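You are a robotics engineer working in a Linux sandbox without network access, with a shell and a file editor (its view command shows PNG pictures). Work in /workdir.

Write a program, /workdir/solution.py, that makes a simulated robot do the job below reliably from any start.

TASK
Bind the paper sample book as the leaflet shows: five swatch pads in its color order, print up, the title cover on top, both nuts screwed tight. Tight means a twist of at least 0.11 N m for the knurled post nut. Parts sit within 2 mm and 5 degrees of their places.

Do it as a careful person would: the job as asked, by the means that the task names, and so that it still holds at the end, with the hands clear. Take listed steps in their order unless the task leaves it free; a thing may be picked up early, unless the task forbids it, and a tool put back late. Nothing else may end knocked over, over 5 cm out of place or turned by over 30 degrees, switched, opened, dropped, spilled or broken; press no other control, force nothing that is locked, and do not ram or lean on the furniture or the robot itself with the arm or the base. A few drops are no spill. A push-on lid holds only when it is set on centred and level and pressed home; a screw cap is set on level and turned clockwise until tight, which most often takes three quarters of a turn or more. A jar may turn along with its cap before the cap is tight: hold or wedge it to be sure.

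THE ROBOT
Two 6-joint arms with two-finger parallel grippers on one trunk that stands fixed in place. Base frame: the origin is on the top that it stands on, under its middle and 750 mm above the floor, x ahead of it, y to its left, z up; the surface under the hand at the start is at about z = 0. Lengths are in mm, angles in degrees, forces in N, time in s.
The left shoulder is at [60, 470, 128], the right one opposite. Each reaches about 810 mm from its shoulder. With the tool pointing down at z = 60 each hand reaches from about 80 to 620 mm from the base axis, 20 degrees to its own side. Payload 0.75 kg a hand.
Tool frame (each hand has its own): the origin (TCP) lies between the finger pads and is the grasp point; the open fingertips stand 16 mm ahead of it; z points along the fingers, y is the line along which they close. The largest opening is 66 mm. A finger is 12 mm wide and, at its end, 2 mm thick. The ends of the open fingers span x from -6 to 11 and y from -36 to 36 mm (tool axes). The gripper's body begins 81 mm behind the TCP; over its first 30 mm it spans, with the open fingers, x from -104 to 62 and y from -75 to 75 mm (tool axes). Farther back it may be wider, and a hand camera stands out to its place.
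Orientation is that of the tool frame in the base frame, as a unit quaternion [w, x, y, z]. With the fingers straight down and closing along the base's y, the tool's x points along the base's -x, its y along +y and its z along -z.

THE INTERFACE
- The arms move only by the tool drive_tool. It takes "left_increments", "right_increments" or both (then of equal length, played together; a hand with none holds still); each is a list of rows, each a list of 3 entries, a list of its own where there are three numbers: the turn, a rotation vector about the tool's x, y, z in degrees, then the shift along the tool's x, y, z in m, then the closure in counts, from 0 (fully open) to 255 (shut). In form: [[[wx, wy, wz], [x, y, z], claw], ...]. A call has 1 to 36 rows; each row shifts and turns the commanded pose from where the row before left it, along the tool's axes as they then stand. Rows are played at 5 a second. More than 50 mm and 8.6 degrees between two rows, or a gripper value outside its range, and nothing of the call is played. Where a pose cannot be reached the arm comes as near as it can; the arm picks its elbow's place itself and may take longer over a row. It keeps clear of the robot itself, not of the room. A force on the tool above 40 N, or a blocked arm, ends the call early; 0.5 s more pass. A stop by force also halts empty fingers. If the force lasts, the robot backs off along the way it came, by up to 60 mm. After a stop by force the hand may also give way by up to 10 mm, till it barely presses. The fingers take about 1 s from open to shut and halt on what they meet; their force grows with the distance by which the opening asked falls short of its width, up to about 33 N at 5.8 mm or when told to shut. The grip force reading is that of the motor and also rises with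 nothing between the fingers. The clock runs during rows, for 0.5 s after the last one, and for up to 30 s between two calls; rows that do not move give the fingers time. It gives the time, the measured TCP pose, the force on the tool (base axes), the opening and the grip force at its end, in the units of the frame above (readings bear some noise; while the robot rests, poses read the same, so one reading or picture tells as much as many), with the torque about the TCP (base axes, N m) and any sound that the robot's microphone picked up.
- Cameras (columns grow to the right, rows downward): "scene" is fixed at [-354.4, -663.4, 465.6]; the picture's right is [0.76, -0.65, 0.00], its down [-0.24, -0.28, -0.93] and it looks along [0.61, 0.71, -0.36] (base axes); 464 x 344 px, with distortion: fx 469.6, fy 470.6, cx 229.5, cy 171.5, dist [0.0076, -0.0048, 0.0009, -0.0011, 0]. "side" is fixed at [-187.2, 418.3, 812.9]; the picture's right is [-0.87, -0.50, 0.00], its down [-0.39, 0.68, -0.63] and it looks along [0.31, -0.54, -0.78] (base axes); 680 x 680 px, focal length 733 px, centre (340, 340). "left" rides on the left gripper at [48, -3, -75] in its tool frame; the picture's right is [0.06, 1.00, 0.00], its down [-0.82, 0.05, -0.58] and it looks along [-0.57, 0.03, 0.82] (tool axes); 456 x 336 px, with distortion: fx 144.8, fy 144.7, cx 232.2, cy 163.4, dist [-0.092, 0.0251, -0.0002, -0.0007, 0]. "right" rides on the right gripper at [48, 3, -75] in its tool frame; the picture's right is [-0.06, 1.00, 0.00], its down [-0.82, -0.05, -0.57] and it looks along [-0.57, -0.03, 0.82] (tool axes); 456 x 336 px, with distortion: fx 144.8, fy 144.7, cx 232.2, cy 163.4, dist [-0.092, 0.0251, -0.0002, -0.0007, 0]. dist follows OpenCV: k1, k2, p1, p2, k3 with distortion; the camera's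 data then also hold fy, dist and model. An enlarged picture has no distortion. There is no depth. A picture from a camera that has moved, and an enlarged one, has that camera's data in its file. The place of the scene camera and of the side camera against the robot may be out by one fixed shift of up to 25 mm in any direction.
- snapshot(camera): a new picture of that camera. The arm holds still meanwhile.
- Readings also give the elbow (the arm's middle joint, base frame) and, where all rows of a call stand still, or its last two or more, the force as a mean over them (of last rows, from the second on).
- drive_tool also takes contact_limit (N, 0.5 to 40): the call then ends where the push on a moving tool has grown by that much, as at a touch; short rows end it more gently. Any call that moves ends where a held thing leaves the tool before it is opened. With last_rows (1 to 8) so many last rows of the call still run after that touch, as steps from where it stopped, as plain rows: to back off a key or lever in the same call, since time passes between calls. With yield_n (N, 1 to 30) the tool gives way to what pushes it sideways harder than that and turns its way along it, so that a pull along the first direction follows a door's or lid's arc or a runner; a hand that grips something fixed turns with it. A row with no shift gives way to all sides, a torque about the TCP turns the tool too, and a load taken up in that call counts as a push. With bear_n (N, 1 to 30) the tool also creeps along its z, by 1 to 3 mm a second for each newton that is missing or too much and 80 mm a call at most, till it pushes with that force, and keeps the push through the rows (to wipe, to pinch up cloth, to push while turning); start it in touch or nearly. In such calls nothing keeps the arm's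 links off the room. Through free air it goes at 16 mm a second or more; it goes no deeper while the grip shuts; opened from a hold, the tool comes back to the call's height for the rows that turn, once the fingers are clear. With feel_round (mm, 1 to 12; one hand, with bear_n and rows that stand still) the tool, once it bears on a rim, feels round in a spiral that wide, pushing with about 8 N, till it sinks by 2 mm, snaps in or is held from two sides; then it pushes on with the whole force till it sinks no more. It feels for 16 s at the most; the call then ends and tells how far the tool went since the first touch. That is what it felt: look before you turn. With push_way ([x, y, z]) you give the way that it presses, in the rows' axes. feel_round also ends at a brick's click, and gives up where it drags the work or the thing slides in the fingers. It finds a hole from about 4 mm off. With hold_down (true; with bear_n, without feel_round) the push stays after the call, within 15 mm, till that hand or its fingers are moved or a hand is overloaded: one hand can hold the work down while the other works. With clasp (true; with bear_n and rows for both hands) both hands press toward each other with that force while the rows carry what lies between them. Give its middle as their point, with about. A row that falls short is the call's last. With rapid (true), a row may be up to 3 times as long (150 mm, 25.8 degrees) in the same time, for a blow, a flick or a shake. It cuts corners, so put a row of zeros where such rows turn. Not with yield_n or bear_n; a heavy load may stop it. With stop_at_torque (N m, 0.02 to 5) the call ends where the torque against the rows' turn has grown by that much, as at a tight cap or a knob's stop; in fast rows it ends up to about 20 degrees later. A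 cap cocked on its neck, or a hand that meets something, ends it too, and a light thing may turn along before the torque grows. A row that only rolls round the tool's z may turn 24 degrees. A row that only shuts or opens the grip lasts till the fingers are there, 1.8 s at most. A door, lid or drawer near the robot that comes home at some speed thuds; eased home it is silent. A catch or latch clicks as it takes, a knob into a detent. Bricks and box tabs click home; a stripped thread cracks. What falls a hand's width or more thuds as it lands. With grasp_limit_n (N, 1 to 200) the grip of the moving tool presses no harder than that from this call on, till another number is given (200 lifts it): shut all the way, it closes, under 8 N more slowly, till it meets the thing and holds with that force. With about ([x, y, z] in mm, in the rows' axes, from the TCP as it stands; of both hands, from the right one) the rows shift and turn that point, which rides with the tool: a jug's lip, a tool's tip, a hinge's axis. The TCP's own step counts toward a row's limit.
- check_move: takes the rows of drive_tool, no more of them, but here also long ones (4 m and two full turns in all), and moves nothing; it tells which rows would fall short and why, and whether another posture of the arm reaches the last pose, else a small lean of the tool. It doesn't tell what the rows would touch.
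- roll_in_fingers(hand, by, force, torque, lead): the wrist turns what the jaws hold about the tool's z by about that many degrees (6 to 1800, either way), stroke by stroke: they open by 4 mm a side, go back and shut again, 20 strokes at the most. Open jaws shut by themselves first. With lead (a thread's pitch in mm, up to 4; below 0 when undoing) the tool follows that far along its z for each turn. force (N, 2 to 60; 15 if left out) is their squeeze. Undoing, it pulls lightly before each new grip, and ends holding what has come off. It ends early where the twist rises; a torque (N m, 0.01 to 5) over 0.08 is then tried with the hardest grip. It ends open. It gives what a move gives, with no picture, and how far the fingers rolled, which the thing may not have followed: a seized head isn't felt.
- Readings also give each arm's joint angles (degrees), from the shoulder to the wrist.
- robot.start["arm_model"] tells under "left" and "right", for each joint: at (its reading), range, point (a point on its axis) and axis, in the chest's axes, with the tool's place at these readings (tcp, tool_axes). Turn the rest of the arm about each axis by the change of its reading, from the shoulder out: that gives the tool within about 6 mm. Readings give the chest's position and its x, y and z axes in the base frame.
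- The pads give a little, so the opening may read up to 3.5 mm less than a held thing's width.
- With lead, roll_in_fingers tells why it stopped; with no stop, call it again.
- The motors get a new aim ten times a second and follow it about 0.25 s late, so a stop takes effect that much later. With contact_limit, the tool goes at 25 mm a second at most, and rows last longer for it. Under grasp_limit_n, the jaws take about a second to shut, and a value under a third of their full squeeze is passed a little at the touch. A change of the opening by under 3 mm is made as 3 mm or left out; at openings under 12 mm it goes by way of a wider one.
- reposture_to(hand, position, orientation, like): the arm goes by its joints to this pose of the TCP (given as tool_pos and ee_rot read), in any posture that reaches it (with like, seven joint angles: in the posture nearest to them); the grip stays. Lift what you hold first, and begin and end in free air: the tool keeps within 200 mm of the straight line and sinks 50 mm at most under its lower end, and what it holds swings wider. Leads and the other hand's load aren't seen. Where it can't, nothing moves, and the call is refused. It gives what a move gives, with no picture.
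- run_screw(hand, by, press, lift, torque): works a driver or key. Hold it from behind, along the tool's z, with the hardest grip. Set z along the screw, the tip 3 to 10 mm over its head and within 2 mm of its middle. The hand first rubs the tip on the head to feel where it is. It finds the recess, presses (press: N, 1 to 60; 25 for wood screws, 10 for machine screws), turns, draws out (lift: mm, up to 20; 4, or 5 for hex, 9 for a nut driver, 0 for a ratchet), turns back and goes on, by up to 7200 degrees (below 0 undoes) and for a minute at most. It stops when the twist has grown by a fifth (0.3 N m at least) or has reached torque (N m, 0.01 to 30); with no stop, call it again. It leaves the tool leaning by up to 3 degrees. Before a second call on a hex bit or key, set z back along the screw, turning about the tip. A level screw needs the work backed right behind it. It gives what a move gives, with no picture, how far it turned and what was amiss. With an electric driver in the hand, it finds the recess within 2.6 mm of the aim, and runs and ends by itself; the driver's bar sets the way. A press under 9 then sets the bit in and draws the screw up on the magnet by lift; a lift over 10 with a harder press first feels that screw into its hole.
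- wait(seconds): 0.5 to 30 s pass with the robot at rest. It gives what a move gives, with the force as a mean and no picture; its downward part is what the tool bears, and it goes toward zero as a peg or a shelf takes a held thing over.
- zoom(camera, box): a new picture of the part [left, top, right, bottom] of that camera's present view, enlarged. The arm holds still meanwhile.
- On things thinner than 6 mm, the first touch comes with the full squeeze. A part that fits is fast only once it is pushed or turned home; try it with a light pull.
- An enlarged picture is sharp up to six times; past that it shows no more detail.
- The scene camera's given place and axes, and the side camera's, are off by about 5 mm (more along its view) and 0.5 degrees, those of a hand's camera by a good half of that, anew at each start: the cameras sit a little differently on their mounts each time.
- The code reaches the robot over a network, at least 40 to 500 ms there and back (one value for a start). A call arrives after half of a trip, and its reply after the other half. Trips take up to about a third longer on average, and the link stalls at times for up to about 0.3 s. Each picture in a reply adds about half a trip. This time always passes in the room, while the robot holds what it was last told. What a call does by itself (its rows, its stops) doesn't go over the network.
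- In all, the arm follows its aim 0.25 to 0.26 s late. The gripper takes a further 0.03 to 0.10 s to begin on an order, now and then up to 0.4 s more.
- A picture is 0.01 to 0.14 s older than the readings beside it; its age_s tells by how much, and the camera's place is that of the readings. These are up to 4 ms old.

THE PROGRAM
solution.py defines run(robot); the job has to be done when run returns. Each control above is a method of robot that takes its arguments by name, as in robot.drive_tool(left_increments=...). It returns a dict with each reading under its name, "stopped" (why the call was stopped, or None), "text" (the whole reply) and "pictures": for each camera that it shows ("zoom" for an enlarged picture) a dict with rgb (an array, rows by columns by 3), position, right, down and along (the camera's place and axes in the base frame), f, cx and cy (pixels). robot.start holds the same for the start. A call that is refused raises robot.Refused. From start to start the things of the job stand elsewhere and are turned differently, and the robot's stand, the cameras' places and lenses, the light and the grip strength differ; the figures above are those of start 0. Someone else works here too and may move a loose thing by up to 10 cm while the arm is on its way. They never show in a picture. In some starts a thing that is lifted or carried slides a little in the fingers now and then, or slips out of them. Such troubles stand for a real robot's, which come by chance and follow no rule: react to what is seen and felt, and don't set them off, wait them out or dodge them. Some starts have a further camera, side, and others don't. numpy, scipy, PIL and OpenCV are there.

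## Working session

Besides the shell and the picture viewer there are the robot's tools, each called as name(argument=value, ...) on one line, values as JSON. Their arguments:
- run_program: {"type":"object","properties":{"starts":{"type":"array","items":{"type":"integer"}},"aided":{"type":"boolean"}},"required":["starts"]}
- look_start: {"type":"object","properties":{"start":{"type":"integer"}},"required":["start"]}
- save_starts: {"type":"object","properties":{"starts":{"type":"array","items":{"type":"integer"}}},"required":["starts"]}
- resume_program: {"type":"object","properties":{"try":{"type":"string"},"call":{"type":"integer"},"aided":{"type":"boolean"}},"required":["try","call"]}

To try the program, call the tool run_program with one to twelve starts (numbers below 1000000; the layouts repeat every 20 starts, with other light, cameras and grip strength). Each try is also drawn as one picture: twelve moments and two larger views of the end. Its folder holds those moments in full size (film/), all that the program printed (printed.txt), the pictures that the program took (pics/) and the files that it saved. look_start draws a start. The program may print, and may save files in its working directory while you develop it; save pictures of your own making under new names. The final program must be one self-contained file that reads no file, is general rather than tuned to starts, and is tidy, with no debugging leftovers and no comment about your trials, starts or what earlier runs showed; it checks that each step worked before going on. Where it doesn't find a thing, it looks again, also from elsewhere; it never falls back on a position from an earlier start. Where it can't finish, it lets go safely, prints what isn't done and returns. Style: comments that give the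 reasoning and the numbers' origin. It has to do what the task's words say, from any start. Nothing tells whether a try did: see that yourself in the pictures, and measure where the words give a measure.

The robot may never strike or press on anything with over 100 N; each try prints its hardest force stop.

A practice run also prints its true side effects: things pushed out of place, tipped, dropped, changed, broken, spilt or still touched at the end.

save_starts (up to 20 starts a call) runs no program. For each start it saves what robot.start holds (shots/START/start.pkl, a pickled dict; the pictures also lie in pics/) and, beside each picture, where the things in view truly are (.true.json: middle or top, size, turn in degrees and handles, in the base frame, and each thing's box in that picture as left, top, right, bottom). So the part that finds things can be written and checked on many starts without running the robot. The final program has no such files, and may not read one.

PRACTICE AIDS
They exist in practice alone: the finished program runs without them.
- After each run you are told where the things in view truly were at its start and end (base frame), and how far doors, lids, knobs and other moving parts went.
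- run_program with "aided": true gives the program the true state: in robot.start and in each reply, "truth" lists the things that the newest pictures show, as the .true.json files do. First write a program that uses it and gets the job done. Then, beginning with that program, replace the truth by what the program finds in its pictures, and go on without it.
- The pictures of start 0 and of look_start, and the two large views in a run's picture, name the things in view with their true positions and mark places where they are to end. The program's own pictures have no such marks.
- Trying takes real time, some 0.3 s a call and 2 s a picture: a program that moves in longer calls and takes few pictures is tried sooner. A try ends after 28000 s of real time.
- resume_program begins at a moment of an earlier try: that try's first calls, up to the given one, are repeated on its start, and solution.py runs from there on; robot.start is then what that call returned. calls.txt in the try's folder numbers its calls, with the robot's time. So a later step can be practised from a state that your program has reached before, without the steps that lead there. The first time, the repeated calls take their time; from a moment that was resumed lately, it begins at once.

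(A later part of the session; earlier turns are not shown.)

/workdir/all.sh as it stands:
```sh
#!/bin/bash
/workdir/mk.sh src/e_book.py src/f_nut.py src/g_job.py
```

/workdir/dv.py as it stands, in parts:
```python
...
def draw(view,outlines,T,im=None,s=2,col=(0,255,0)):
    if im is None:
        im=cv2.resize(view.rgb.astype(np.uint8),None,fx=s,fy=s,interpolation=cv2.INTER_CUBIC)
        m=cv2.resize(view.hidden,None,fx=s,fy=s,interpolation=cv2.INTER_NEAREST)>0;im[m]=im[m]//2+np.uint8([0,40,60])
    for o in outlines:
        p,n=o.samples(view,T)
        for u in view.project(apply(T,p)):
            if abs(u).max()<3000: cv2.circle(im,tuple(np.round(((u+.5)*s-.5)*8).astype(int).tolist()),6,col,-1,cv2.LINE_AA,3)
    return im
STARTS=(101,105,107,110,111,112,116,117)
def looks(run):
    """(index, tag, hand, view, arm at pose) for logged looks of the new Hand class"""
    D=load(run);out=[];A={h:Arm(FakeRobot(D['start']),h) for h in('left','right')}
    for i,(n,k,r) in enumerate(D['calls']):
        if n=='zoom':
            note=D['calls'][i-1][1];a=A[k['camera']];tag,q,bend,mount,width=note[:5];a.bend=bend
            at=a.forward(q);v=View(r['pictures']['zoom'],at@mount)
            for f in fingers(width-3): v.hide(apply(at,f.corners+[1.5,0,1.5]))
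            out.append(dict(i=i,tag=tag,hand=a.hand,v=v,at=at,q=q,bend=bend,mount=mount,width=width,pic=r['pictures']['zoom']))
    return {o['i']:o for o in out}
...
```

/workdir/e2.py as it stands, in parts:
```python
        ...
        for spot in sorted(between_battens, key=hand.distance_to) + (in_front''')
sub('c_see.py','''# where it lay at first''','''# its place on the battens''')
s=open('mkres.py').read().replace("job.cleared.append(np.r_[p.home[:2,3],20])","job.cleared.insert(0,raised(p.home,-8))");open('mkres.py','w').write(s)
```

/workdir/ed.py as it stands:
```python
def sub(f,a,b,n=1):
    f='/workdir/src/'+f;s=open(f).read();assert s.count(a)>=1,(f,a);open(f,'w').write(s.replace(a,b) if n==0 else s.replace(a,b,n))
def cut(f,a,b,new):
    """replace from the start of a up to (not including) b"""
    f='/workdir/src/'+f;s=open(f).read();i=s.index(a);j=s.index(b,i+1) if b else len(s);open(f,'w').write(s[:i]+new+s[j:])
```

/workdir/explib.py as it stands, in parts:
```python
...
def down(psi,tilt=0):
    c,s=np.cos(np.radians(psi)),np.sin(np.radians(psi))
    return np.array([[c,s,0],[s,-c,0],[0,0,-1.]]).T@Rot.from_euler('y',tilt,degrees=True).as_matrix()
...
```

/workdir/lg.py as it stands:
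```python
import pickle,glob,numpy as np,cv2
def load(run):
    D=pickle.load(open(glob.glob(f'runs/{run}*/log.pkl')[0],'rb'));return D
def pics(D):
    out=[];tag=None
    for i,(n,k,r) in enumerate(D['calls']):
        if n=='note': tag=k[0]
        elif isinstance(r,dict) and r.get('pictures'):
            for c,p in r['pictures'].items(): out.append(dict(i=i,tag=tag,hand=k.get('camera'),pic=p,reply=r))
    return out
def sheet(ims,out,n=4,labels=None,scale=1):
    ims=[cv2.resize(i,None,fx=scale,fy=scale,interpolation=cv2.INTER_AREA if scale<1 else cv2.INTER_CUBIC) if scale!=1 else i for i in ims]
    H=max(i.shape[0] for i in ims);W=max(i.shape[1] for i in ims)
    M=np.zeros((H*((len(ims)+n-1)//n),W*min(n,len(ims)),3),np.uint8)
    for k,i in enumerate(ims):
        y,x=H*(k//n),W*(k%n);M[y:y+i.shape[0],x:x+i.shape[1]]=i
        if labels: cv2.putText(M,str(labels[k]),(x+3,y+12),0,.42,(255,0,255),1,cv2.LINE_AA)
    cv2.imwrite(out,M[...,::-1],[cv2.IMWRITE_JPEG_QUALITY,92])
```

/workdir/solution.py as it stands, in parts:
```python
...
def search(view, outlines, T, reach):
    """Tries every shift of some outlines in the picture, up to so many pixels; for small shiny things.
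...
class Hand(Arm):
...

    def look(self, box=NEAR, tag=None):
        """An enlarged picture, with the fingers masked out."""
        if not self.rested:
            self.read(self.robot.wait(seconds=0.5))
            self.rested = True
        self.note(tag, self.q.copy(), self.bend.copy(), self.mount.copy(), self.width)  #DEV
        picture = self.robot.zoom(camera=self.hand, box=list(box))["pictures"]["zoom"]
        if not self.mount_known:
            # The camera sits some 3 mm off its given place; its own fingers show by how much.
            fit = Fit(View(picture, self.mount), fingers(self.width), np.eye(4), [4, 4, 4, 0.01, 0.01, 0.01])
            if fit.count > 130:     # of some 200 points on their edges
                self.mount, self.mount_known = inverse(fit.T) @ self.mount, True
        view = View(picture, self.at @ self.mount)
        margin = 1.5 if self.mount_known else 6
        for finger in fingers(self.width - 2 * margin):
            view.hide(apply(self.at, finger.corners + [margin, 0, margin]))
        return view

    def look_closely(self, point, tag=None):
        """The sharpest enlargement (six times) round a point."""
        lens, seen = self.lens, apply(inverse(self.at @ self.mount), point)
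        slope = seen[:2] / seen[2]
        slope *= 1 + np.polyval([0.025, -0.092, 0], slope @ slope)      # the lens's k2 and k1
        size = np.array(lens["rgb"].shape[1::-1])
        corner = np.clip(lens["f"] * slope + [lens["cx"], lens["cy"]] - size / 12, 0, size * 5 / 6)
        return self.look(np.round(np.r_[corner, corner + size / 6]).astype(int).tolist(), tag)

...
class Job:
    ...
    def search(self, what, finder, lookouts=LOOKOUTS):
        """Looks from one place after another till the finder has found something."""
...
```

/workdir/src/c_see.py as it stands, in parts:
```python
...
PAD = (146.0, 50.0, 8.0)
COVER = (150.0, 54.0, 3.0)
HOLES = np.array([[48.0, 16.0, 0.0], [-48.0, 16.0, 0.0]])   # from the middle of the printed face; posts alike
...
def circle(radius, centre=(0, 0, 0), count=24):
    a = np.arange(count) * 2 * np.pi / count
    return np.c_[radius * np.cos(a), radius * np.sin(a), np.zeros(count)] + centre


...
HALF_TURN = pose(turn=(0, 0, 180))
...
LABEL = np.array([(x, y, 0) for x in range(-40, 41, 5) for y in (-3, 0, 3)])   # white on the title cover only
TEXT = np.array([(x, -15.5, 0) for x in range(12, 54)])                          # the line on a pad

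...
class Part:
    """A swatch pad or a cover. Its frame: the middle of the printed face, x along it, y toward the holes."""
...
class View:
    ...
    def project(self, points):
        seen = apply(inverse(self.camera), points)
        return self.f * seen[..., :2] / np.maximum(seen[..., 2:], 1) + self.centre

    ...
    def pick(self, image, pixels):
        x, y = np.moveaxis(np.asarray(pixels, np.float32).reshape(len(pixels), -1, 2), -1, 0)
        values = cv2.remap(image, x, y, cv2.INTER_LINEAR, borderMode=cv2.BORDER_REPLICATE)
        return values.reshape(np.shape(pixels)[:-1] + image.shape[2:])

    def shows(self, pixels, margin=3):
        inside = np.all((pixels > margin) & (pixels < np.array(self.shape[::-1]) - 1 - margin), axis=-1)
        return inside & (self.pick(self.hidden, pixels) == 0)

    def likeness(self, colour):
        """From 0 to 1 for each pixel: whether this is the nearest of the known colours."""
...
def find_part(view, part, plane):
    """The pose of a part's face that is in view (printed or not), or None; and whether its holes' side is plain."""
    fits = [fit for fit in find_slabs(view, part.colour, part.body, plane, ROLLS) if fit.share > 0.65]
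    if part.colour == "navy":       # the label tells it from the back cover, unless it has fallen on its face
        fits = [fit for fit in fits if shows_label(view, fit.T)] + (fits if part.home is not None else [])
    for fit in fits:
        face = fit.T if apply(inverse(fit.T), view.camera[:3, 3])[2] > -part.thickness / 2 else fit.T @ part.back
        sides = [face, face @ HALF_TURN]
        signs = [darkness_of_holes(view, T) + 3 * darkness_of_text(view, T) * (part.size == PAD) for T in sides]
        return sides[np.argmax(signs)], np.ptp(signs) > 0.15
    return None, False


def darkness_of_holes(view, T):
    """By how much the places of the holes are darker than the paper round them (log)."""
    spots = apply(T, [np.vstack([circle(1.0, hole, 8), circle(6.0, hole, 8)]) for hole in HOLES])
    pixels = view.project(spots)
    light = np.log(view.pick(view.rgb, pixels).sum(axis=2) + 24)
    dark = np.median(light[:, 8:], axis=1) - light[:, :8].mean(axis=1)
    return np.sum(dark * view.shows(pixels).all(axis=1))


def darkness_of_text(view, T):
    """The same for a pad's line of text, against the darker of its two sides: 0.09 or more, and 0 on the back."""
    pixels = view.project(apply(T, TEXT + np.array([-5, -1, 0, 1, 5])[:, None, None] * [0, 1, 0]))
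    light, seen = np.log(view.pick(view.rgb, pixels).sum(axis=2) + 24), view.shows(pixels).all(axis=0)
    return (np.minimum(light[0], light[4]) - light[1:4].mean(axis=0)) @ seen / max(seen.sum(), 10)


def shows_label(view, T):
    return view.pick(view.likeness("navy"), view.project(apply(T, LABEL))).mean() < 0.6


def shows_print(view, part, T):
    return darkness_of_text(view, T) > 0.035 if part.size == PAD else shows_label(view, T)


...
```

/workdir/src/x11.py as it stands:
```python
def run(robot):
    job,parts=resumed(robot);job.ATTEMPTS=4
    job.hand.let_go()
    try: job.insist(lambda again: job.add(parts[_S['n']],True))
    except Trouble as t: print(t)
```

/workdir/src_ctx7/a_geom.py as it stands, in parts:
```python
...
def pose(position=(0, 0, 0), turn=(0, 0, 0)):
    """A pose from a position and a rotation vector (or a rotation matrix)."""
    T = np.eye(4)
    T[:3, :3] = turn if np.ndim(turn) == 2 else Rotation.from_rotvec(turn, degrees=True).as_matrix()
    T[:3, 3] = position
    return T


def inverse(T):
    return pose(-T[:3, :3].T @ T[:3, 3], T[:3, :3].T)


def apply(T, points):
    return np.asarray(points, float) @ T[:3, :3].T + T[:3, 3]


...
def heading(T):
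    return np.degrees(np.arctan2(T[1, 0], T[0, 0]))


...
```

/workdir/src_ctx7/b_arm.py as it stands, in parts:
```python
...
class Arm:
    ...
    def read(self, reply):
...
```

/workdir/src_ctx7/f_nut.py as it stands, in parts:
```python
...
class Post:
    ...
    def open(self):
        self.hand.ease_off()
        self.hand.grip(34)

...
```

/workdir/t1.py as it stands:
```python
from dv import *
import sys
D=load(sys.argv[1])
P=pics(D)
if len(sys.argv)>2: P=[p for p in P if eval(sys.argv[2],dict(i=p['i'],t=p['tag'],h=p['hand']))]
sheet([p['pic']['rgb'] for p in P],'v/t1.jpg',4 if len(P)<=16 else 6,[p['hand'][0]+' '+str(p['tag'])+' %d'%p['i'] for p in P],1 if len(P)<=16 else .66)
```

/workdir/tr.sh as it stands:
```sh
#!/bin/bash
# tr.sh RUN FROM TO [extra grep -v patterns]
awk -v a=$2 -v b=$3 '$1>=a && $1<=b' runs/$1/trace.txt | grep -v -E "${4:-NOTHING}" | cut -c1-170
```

```bash
cd /workdir && ./tr.sh 037_start307 0 130 "hover|touch"; python3 t1.py 037_start307 "10<i<110"
```

```text
   4   sighted [329.68 -39.76  65.2 ] 96.4
   8   part [  11.61    2.07  -47.46   16.62    4.31 -178.91] False False 10.96
  13   part [   1.35   -3.79   -0.68   30.05    6.01 -177.21] True False 8.7
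  19   part [-1.15  1.85  0.3   0.69 -0.1   0.09] True False 8.91
  23   part [-12.17  24.2    2.45 -27.19  -4.95 177.78] False False 8.77
  27   part [  14.43  -25.87  -32.42   26.58    4.51 -177.76] False False 8.49
  32   part [-2.09  1.54  0.1   0.45 -0.59 -0.11] False False 9.15
  36   part [-0.08  0.23 -0.08 -0.2   0.31 -0.06] True False 8.81
  36   rooms {16: np.float64(-21.38924733758691), -16: np.float64(-21.11019873172657), 30: np.float64(-21.411606250730976), -30: np.float64(-20.988114966662664), 45: np.f
  47   dragged [ 17.5  -43.7    8.6    1.34  -0.62   0.7 ] [ 4.8 11.4  5.6]
  48 TROUBLE the title cover lay too close to the book for the fingers
  52   sighted [350.28 -79.91  65.2 ] 96.12
  56   part [  9.06  -3.35 -45.86   2.89 -13.66  -0.12] True False 13.96
  61   part [ 0.5  -1.58 -0.33 -0.85  0.3  -0.  ] True False 13.51
  65   part [ -0.4    0.53 -30.11   0.02   0.12   0.11] True False 13.4
  69   part [ 0.23 -0.64  0.09 -0.16  0.08 -0.12] True False 13.29
  69   rooms {16: np.float64(-16.3640223379269), -16: np.float64(-15.675047680475942), 30: np.float64(-16.25021688869655), -30: np.float64(-10.148065968951528), 45: np.fl
  75   seize 1.0 [-2.59 -0.21  0.54 -0.03  0.42 -0.06]
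  77     in [  0.72  -1.37 -16.52] [ 0.2 -0.4  1. ]
  78     in [  1.96   0.3  -10.58] [-3.8 -4.4  1.6]
  79     in [ 1.56 -0.69 -7.33] [-1.7 -0.2 16.6]
  80   grip 53.4 22.7
  86   part [  -6.15   -1.99   -2.14    1.62 -174.26   -2.43] True True 88.35
  90   part [  0.35  12.    -1.95  -8.94 175.32 -37.26] True True 115.62
  94   part [ -1.76 -14.21   3.62  26.65   0.61  -4.41] True True 88.97
  98   part [   1.71    2.6    -1.81    2.04 -179.75   -1.81] True True 89.87
 102   part [  2.09  -0.33   1.07  -3.75 179.85   3.67] True True 87.79
 106   part [ -2.03  -0.19  -0.66  -3.77 179.81   5.43] True True 88.75
 108 TROUBLE the title cover is not where it was seen
 124   sighted [350.63 -79.44  65.2 ] 95.26
 128   part [  9.34  -2.87 -45.92   2.3  -12.97  -0.38] True False 13.17
```

View /workdir/v/t1.jpg

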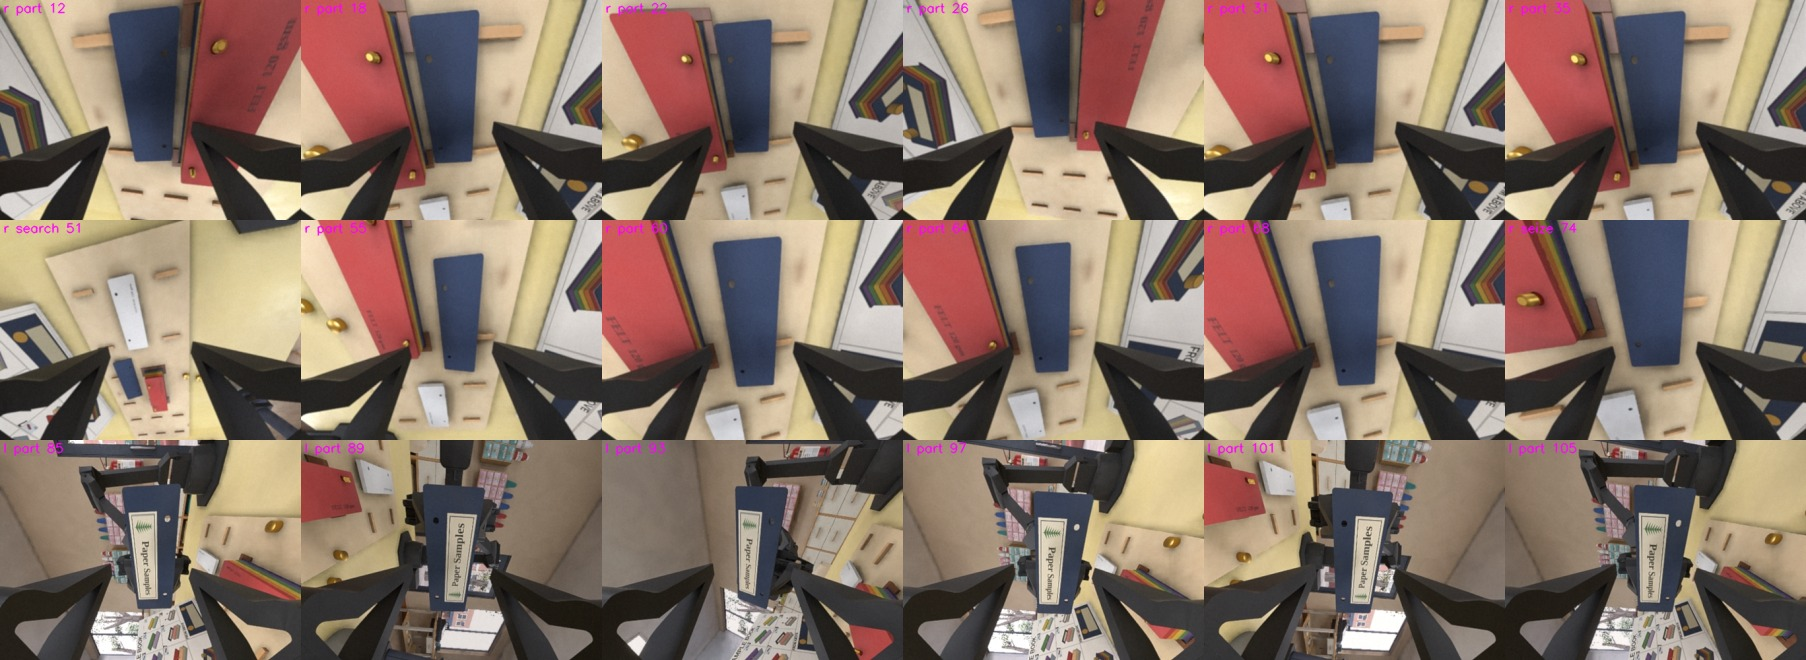

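```bash
cd /workdir && cat > e3.py <<'E'
from ed import *
sub('c_see.py','''        signs = [darkness_of_holes(view, T) + 3 * darkness_of_text(view, T) * (part.size == PAD) for T in sides]
''','''        signs = [contrast_of_holes(view, T) + (3 * darkness_of_text(view, T) if part.size == PAD else -navy_at(view, T, TEXT))
                 for T in sides]
''')
cut('c_see.py','def darkness_of_holes','def darkness_of_text','''def contrast_of_holes(view, T):
    """By how much the places of the holes differ from the paper round them (log, in the colour that differs most)."""
    spots = apply(T, [np.vstack([circle(1.0, hole, 8), circle(6.0, hole, 8)]) for hole in HOLES])
    pixels = view.project(spots)
    light = np.log(view.pick(view.rgb, pixels) + 8)
    contrast = np.abs(np.median(light[:, 8:], axis=1) - light[:, :8].mean(axis=1)).max(axis=1)
    return np.sum(contrast * view.shows(pixels).all(axis=1))


''')
sub('c_see.py','''"""The same for a pad's line of text, against the darker of its two sides: 0.09 or more, and 0 on the back."""''','''"""By how much a pad's line of text is darker than both its sides (log): 0.09 or more, and 0 on the back."""''')
sub('c_see.py','''def shows_label(view, T):
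    return view.pick(view.likeness("navy"), view.project(apply(T, LABEL))).mean() < 0.6
''','''def navy_at(view, T, points):
    return view.pick(view.likeness("navy"), view.project(apply(T, points))).mean()


def shows_label(view, T):
    return navy_at(view, T, LABEL) < 0.6
''')
sub('c_see.py','''# the line on a pad''','''# a pad's line; in the label too''')
E
python3 e3.py; cat > t37.py <<'E'
# side test: old vs new on logged 'part' pictures; truth gives the side
from dv import *
import sys,multiprocessing as mp
old={};exec(open('src_ctx7/a_geom.py').read()+open('src_ctx7/c_see.py').read(),old)
def one(run):
    D=load(run);L=looks(run);out=[]
    for i,o in L.items():
        if o['tag']!='part': continue
        tr=[t for t in D['calls'][i][2].get('truth',[]) if 'pad' in t['name'] or 'title' in t['name']]
        if not tr: continue
        aim=apply(o['at'],(0,0,60));t=min(tr,key=lambda t:np.linalg.norm(aim-t['centre']))
        c=t['name'].split()[0];part=Part(c,'navy',COVER) if c=='title' else Part(c,c,PAD);part.home=1
        v=o['v'];T,_=find_part(v,part,o['at']@pose((0,0,np.clip(apply(inverse(o['at']),t['centre'])[2]-4,40,120)),(180,0,0)))
        if T is None: continue
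        S=[T,T@HALF_TURN]
        new=[contrast_of_holes(v,T)+(3*darkness_of_text(v,T) if part.size==PAD else -navy_at(v,T,TEXT)) for T in S]
        ol=[old['darkness_of_holes'](v,T)+3*darkness_of_text(v,T)*(part.size==PAD) for T in S]
        ok=np.cos(np.radians(heading(T)-t['yaw']))>0
        out.append((run,i,c,t['tilt'],ok,round(new[0]-new[1],2),round(ol[0]-ol[1],2),shows_print(v,part,T)))
    return out
runs=[os.path.basename(p) for p in sorted(glob.glob('runs/035*')+glob.glob('runs/037*')+glob.glob('runs/027*'))]
R=sum(mp.Pool(4).map(one,runs),[])
print(len(R))
for r in R:
    if r[5]<0.3 or r[6]<0.15 or r[4]!=r[7]: print(*r)
E
nproc; time python3 t37.py
```

```text
2
Still running in the background as job /tmp/bash_jobs.1000/5a7bdf818451 (pid 4258).
```

```bash
ps aux | grep t37 | head; free -g; ls -la /workdir/runs/027_start208/log.pkl; df -h /workdir | tail -1
```

```text
Shell command timed out.
Tool interaction exceeded 880.0 seconds.
```

```bash

```

```text
(no output)
```

```bash
pkill -f t37.py; free -m; ls -la /workdir/runs/027_start208/log.pkl; df -h /workdir | tail -1; grep -c contrast_of_holes /workdir/src/c_see.py
```

```text
               total        used        free      shared  buff/cache   available
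Mem:            3984         274        3807          13          52        3710
Swap:              0           0           0
-rw-r--r-- 1 agent agent 67064457 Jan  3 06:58 /workdir/runs/027_start208/log.pkl
/dev/vda        252G  3.9G   78G   5% /
2
```

```bash
cd /workdir && sed -i "s/^def looks(run):/def looks(run,tags=None):/; s/        if n=='zoom':\$/        if n=='zoom' and (tags is None or D['calls'][i-1][1][0] in tags):/" dv.py && sed -i "s/L=looks(run);/L=looks(run,['part']);/; s/mp.Pool(4).map(one,runs)/map(one,runs)/" t37.py && ( ulimit -v 3000000; time timeout 550 python3 t37.py )
```

```text
359
027_start206 373 red 0 False 0.06 0.07 True
027_start206 381 red 0 True 0.12 0.12 False
027_start216 550 title 4 True 2.37 -0.6 True
027_start216 554 title 4 True 2.8 -1.16 True
027_start216 562 title 4 True 2.97 -1.39 True
035_start300 684 title 1 True 2.61 -0.99 True
035_start307 842 title 170 False 0.6 -0.03 False
035_start307 854 title 170 False 0.62 0.01 False
037_start307 7 title 171 False 0.51 -0.12 False
037_start307 22 title 171 False 0.64 0.11 False
037_start307 26 title 171 False 0.57 0.1 False
037_start307 31 title 171 False 0.54 0.01 False
037_start307 85 title 89 True 2.41 -1.2 True
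037_start307 97 title 89 True 2.52 -1.29 True
037_start307 105 title 89 True 2.25 -1.0 True
037_start307 157 title 89 True 2.48 -1.26 True
037_start307 169 title 89 True 2.59 -1.37 True
037_start307 177 title 89 True 2.17 -0.83 True
037_start307 229 title 90 True 2.62 -1.38 True
037_start307 241 title 90 True 2.45 -1.23 True
037_start307 249 title 90 True 2.54 -1.3 True
real	1m12.389s
user	1m9.547s
sys	0m2.377s
```

```bash
cd /workdir && ./mk.sh src/e_book.py src/f_nut.py src/g_job.py src/xr.py src/x11.py
```

```text
(no output)
```

resume_program(try="035_start307", call=590, aided=true)

```text
start 307: the program ran to its end; ended at 1173 s after 131 calls; force stops 0; side effects: none; picture: runs/038_start307/film.png
truly, at the start (base frame, mm): purple swatch pad middle [372.0, 190.0, 24.0], turned -87.0 degrees; green swatch pad middle [202.0, 181.0, 24.0], turned -87.0 degrees; yellow swatch pad middle [228.0, -269.0, 24.0], turned -87.0 degrees; orange swatch pad middle [398.0, -259.0, 24.0], turned 93.0 degrees; red swatch pad middle [287.0, 186.0, 24.0], turned 93.0 degrees; title cover middle [385.0, -34.0, 21.0], turned -87.0 degrees; knurled post nut middle [185.0, -80.0, 19.0], turned -72.0 degrees; knurled post nut middle [140.0, -57.0, 7.0], turned -12.0 degrees; white swatch pad middle [313.0, -264.0, 24.0], turned -87.0 degrees; back cover middle [275.0, -40.0, 38.0], turned -87.0 degrees; sample book board middle [300.0, -39.0, 10.0], turned -87.0 degrees; leaflet middle [585.0, -95.0, 133.0], turned -82.0 degrees
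truly, at the end (base frame, mm): purple swatch pad middle [275.0, -40.0, 18.0], turned -87.0 degrees; green swatch pad middle [275.0, -40.0, 26.0], turned -87.0 degrees; yellow swatch pad middle [276.0, -40.0, 34.0], turned -87.0 degrees; orange swatch pad middle [276.0, -40.0, 42.0], turned -87.0 degrees; red swatch pad middle [276.0, -39.0, 50.0], turned -86.0 degrees; title cover middle [275.0, -40.0, 56.0], turned -86.0 degrees; knurled post nut middle [185.0, -79.0, 19.0], turned -72.0 degrees; knurled post nut middle [140.0, -57.0, 7.0], turned -12.0 degrees; back cover middle [276.0, -40.0, 38.0], turned -87.0 degrees; sample book board middle [300.0, -38.0, 10.0], turned -87.0 degrees; white swatch pad middle [313.0, -263.0, 24.0], turned -87.0 degrees; leaflet middle [585.0, -95.0, 133.0], turned -82.0 degrees
A step has to be done again: the title cover lay too close to the book for the fingers
```

```bash
cd /workdir && sed -i "s/D=load(run);L=looks(run);/D=load(run);L=looks(run,['stack','post','survey']);/" mkres.py && python3 mkres.py 035_start215 222 1 && ./mk.sh src/e_book.py src/f_nut.py src/g_job.py src/xr.py src/x11.py; grep -E "DROP|TROUBLE" runs/034_start204/trace.txt | cut -c1-200
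```

```text
call 175 {'left': array([226.37, -44.87,  20.81])}
 189 TROUBLE the purple pad is not on the posts
 415 TROUBLE the purple pad is not where it was seen
 428 TROUBLE the purple pad is not where it was seen
 681 TROUBLE the purple pad is not on the posts
 726 TROUBLE the book is not where it was seen
 748 TROUBLE the book is not where it was seen
 770 TROUBLE the book is not where it was seen
 792 TROUBLE the book is not where it was seen
```

resume_program(try="035_start215", call=175, aided=true)

```text
start 215: the program ran to its end; ended at 447 s after 108 calls; force stops 0; side effects: none; picture: runs/039_start215/film.png
truly, at the start (base frame, mm): purple swatch pad middle [322.0, 190.0, 24.0], turned -87.0 degrees; green swatch pad middle [152.0, 181.0, 24.0], turned -87.0 degrees; yellow swatch pad middle [178.0, -269.0, 24.0], turned -87.0 degrees; orange swatch pad middle [348.0, -259.0, 24.0], turned 93.0 degrees; red swatch pad middle [237.0, 186.0, 24.0], turned 93.0 degrees; title cover middle [335.0, -34.0, 21.0], turned -87.0 degrees; knurled post nut middle [108.0, -162.0, 7.0], turned 45.0 degrees; knurled post nut middle [89.0, -40.0, 7.0], turned -19.0 degrees; white swatch pad middle [263.0, -264.0, 24.0], turned -87.0 degrees; sample book board middle [250.0, -39.0, 10.0], turned -87.0 degrees; back cover middle [225.0, -40.0, 38.0], turned -87.0 degrees; leaflet middle [553.0, -56.0, 133.0], turned -96.0 degrees
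truly, at the end (base frame, mm): purple swatch pad middle [226.0, -41.0, 19.0], turned -87.0 degrees; green swatch pad middle [226.0, -42.0, 27.0], turned -87.0 degrees; yellow swatch pad middle [178.0, -269.0, 24.0], turned -87.0 degrees; orange swatch pad middle [348.0, -259.0, 24.0], turned 93.0 degrees; red swatch pad middle [237.0, 186.0, 24.0], turned 93.0 degrees; title cover middle [335.0, -34.0, 21.0], turned -87.0 degrees; knurled post nut middle [108.0, -162.0, 7.0], turned 45.0 degrees; knurled post nut middle [89.0, -40.0, 7.0], turned -19.0 degrees; back cover middle [226.0, -41.0, 38.0], turned -87.0 degrees; sample book board middle [250.0, -39.0, 10.0], turned -87.0 degrees; white swatch pad middle [263.0, -264.0, 24.0], turned -87.0 degrees; leaflet middle [553.0, -56.0, 133.0], turned -96.0 degrees
```

```bash
cd /workdir && python3 mkres.py 034_start204 169 0 && ./mk.sh src/e_book.py src/f_nut.py src/g_job.py src/xr.py src/x11.py; cat src/x13.py; head -5 runs/034_start204/calls.txt; ./tr.sh 034_start204 100 190 "hover|touch" | tail -25
```

```text
call 147 {'left': array([276.41,   9.51,  15.63])}

class Enough(Exception): pass
_lower=Book.lower
def lower(self,hand,part,held):
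    if len(self.parts) in (0,3):
        rng=np.random.default_rng(5)
        place0=self.pose_for(hand)@level(self.height+part.thickness);res={}
        for trial in range(12):
            off=rng.normal(0,0.7,2)
            for S in 'ABCD':
                goal=pose((*off,0))@place0@inverse(held)
                top=46-self.height
                hand.shake_toward(raised(goal,top+1),0.3)
                stalls,bias=0,np.zeros(3)
                for k in range(7):
                    gap=(hand.at-goal)[2,3]
                    if gap<top-5.2: break
                    if S in 'BD' and k: bias[:2]=np.clip(bias[:2]-(hand.at-goal)[:2,3],-4,4)
                    hand.shake_toward(pose(bias)@raised(goal,gap-7),1+0.4*min(k,3)*(S in 'CD'))
                res.setdefault(S,[]).append(k)
        P('RES',part.name,res)
        if len(self.parts)==3:
            hand.taken_at=None;hand.let_go();raise Enough()
    _lower(self,hand,part,hand.holding(part,held))
Book.lower=lower
_r0=run
def run(robot):
    try: _r0(robot)
    except Enough: pass
1 4.6 s drive_tool
2 8.7 s drive_tool
3 9.8 s wait
4 9.8 s zoom
5 11.2 s wait
 146 RES purple pad {'A': [1, 3, 1, 1, 1, 1, 1, 0, 0, 0, 1, 0], 'B': [1, 1, 1, 1, 1, 0, 1, 0, 0, 0, 0, 0], 'C': [1, 1, 1, 1, 1, 1, 1, 1, 0, 0, 0, 0], 'D': [1, 1, 1, 1, 1,
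 149     held 0.98 [ 0.8  -0.18 -3.12 -2.03 -4.54 -0.1 ] 49.1
 150     step 43.26 [ 7.38  2.24 30.26 -1.22 -0.63  0.95] [-1.4  0.5  0.9]
 151     step 30.26 [ 8.38  2.44 15.16 -1.14 -0.4   0.88] [ 0.5 -2.4  0.2]
 152     step 15.16 [ 8.78  1.64  8.96 -1.61 -0.75  1.34] [ 2.7 -5.7 14.2]
 153     step 8.96 [ 9.78  0.94  8.56 -2.   -1.17  1.35] [-0.8 -1.  13.3]
 156     held 0.89 [-0.19 -0.03 -0.01 -0.11 -0.06  0.25] 49.1
 157     step 8.56 [10.04  0.75  8.46 -2.23 -1.27  1.11] [-1.7  1.7 14.7]
 160     held 0.89 [ 0.01 -0.   -0.01 -0.    0.05  0.01] 49.1
 161     step 8.46 [10.24  0.65  8.46 -2.18 -1.27  1.09] [-1.1 -1.  14. ]
 164     held 0.9 [ 0.   -0.01 -0.01 -0.13  0.01 -0.01] 49.1
 165     step 8.47 [10.42  0.65  8.47 -2.33 -1.25  1.11] [-1.5  1.6 14.6]
 168     held 0.89 [-0.01 -0.   -0.   -0.01  0.02  0.  ] 49.1
 173   seat 0.31 [ 4.2   4.75 58.29  4.5   4.25 50.7 ] [-4.43 -4.34  0.47]
 178   part [ 15.59   5.13 -28.42   2.2   25.16   2.7 ] True False 25.26
 183   part [ -4.25   2.56 -11.32  -2.26 -32.23  -1.15] True True 7.06
 189   part [ 5.54 -1.69  2.77  0.54  7.04 -0.88] True True 0.0
 189 TROUBLE the purple pad is not on the posts
```

resume_program(try="034_start204", call=147, aided=true)

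```text
start 204: the program ran to its end; ended at 488 s after 96 calls; force stops 0; side effects: none; picture: runs/040_start204/film.png
truly, at the start (base frame, mm): purple swatch pad middle [372.0, 240.0, 24.0], turned -87.0 degrees; green swatch pad middle [202.0, 231.0, 24.0], turned -87.0 degrees; yellow swatch pad middle [228.0, -219.0, 24.0], turned -87.0 degrees; orange swatch pad middle [398.0, -209.0, 24.0], turned 93.0 degrees; red swatch pad middle [287.0, 236.0, 24.0], turned 93.0 degrees; title cover middle [385.0, 16.0, 21.0], turned -87.0 degrees; knurled post nut middle [159.0, -105.0, 7.0], turned -148.0 degrees; knurled post nut middle [186.0, -57.0, 19.0], turned -168.0 degrees; back cover middle [275.0, 10.0, 38.0], turned -87.0 degrees; sample book board middle [300.0, 11.0, 10.0], turned -87.0 degrees; white swatch pad middle [313.0, -214.0, 24.0], turned -87.0 degrees; leaflet middle [572.0, -8.0, 133.0], turned -88.0 degrees
truly, at the end (base frame, mm): purple swatch pad middle [275.0, 9.0, 19.0], turned -87.0 degrees; green swatch pad middle [202.0, 231.0, 24.0], turned -87.0 degrees; yellow swatch pad middle [228.0, -219.0, 24.0], turned -87.0 degrees; orange swatch pad middle [398.0, -209.0, 24.0], turned 93.0 degrees; red swatch pad middle [287.0, 236.0, 24.0], turned 93.0 degrees; title cover middle [385.0, 16.0, 21.0], turned -87.0 degrees; knurled post nut middle [159.0, -105.0, 7.0], turned -148.0 degrees; knurled post nut middle [186.0, -57.0, 19.0], turned -168.0 degrees; back cover middle [275.0, 9.0, 38.0], turned -87.0 degrees; sample book board middle [300.0, 11.0, 10.0], turned -87.0 degrees; white swatch pad middle [313.0, -214.0, 24.0], turned -87.0 degrees; leaflet middle [572.0, -8.0, 133.0], turned -88.0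 degrees
```

```bash
cd /workdir && ./tr.sh 040_start204 0 200 "hover|touch" | head -40
```

```text
   6   sighted [284.11  11.48  65.2 ] -87.4
  10   part [  7.27   1.92 -34.39   0.    -0.    -0.04] True True 0.0
  14   part [ 1.71  0.54 -2.17  0.   -0.   -0.05] True True 0.0
  14   rooms {16: 5, -16: 5, 30: 5, -30: 5, 45: 5, -45: 5}
  20   seize 0.92 [ 0.05 -2.17 -0.56  0.78 -1.27  0.04]
  22     in [  0.15   0.3  -17.96] [ 1.  -2.   3.8]
  23     in [-0.42 -0.81 -9.48] [ 1.5 -2.9  2.9]
  24     in [-1.03 -0.6  -1.99] [ 1.1 -3.1  2.8]
  25   grip 50.6 22.6
  42   nest [17.81  3.35  4.52 14.81  3.25  4.09] 1.8
  47   seize 0.95 [-0.07  0.84 -1.12 -0.27 -1.29 -0.02]
  49     in [ -0.26  -0.44 -16.74] [ 3.8 -5.3  1.7]
  50     in [ 1.69  1.03 -8.08] [-0.6  2.3  1.7]
  51     in [-0.9   0.44 -2.04] [ 0.7 -2.1  3.3]
  52   grip 52.9 22.8
  61   nest [0.16 0.31 3.2  0.88 0.28 0.64] 2.1
  65   top 0.74
  67     tip 0.71 [2 4]
  69     tip 0.79 [8 5]
  69   book [ 0.31  0.62  0.51  0.    0.   -0.33] [ 2.62 -0.75]
  75   part [-0.77 -1.31  0.41 -0.    0.    0.41] True True 0.0
  82   still 1.0 [-0.42 -0.3  -0.15  0.02  0.33 -0.05]
  84   grip 49.0 22.3
  89     held 1.0 [ 0.13  0.05  1.34  0.29 -0.12 -0.13] 49.0
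  96     held 1.0 [-0.01 -0.04  0.01 -0.24 -0.01 -0.  ] 49.0
  98   through 0.29 [0.27 0.28 0.  ]
 103     held 1.0 [-0.    0.06 -0.01  0.41  0.05  0.  ] 49.0
 103   sunk [7.26 6.21] [-0.21 -0.19 -6.62 -0.41  0.63 -0.17]
 104     step 44.05 [ 0.97  0.01 41.65 -0.42 -0.17  0.14] [ 3.  -6.1 -1.5]
 105     step 41.65 [ 0.47  0.31 31.05  0.14  0.23 -0.06] [-1.2  0.7 -0.4]
 106     step 31.05 [ 0.57  0.91 20.95  0.31  0.22  0.01] [-1.5  3.   0.5]
 107     step 20.95 [ 0.37  0.31 11.65  0.24  0.12  0.15] [ 0.6 -1.1  1. ]
 108     step 11.65 [0.57 0.51 2.25 0.25 0.1  0.13] [ 1.4 -3.2  2.8]
 109     step 2.25 [ 0.07 -0.89 -0.55 -0.4   0.25  0.09] [-2.2  3.2  9.6]
 114   seat 0.9 [-0.04 -1.52  3.61  0.02 -1.78  0.1 ] [-2.08 -0.9   0.18]
 114   top 0.76
 116     tip 0.69 [2 2]
 118     tip 0.8 [0 1]
 118   book [0.15 0.14 0.36 0.   0.   0.21] [ 2.42 -0.69]
```

```bash
cd /workdir && cat > src/head.py <<'E'
"""Binds the paper sample book: five swatch pads in the leaflet's order, the title cover, and two knurled nuts.

Everything is found with the hand cameras, by fitting the things' outlines to enlarged pictures. Each part is
gripped across its middle, measured again in the fingers, set on both posts and eased down. Each nut is set on
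its post, run down in half turns, and tightened till the wrist reads the task's twist. Every step is checked
in a picture or a reading; after a mishap the thing is looked for anew and the step is done again.
"""

E
cat > final.py <<'E'
import re,ast,sys
s=''.join(open(f'/workdir/src/{f}.py').read() for f in('head','a_geom','b_arm','c_see','d_hand','e_book','f_nut','g_job'))
s=''.join(l for l in s.splitlines(True) if '#DEV' not in l)
s=s.replace(', tag=None','').replace('.tolist(), tag)','.tolist())')
s=re.sub(r"tag='\w+'",'',s)
s=re.sub(r", '\w+'\)",')',s)
s=re.sub(r'\n{4,}','\n\n\n',s).rstrip()+'\n'
ast.parse(s)
assert not re.search(r"\btag\b|\bP\(|note\(|DEV",s)
open(sys.argv[1] if len(sys.argv)>1 else '/workdir/solution.py','w').write(s)
print(len(s.splitlines()),'lines; longest',max(map(len,s.splitlines())),'; over 120:',sum(len(l)>120 for l in s.splitlines()))
E
python3 final.py /tmp/clean.py; python3 -m pyflakes /tmp/clean.py 2>&1 | head; ./all.sh; cat t31.py
```

```text
1654 lines; longest 133 ; over 120: 16
python3.13: No module named pyflakes
from lg import *
import sys,glob
# per nut: unwrapped angle at each look, with what happened in between
for run in [g[5:] for g in sorted(glob.glob('runs/'+sys.argv[1]+'*'))]:
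    D=load(run);seq={};ev='';turn=0;last=None;h=None
    for i,(n,k,r) in enumerate(D['calls']):
        if n=='drive_tool':
            h='left' if 'left_increments' in k else 'right';q=r[h+'_joint angles'][6];pos=np.array(r[h+'_tool_pos'])
            if r[h+'_gripper_width']<19 and last is not None and pos[2]>60: turn+=abs(q-last)
            last=q
            if r['stopped'] and 'torque' in r['stopped']: ev+='S%.2f'%r[h+'_moment'][2]
        if n=='zoom' and D['calls'][i-1][1][0] in('open','end'):
            t=min([t for t in r['truth'] if 'nut' in t['name']],key=lambda t:np.linalg.norm(t['centre']-pos))
            s=seq.setdefault(t['centre'][1]>D['start']['truth'][0]['centre'][1]-230,[])
            if s: d=(s[-1][1]-t['yaw']+90)%360-90;s.append((s[-1][0]+d,t['yaw'],ev,turn-d,t['centre'][2]))
            else: s.append((0,t['yaw'],'',0,t['centre'][2]))
            ev='';turn=0
    for s in seq.values(): print(run[-3:],' '.join('%d%s%s'%(a-s[-1][0],e,'(slip%d)'%sl if sl>12 else '')+('z%d'%z if j==0 or z!=s[j-1][4] else '') for j,(a,y,e,sl,z) in enumerate(s)))
```

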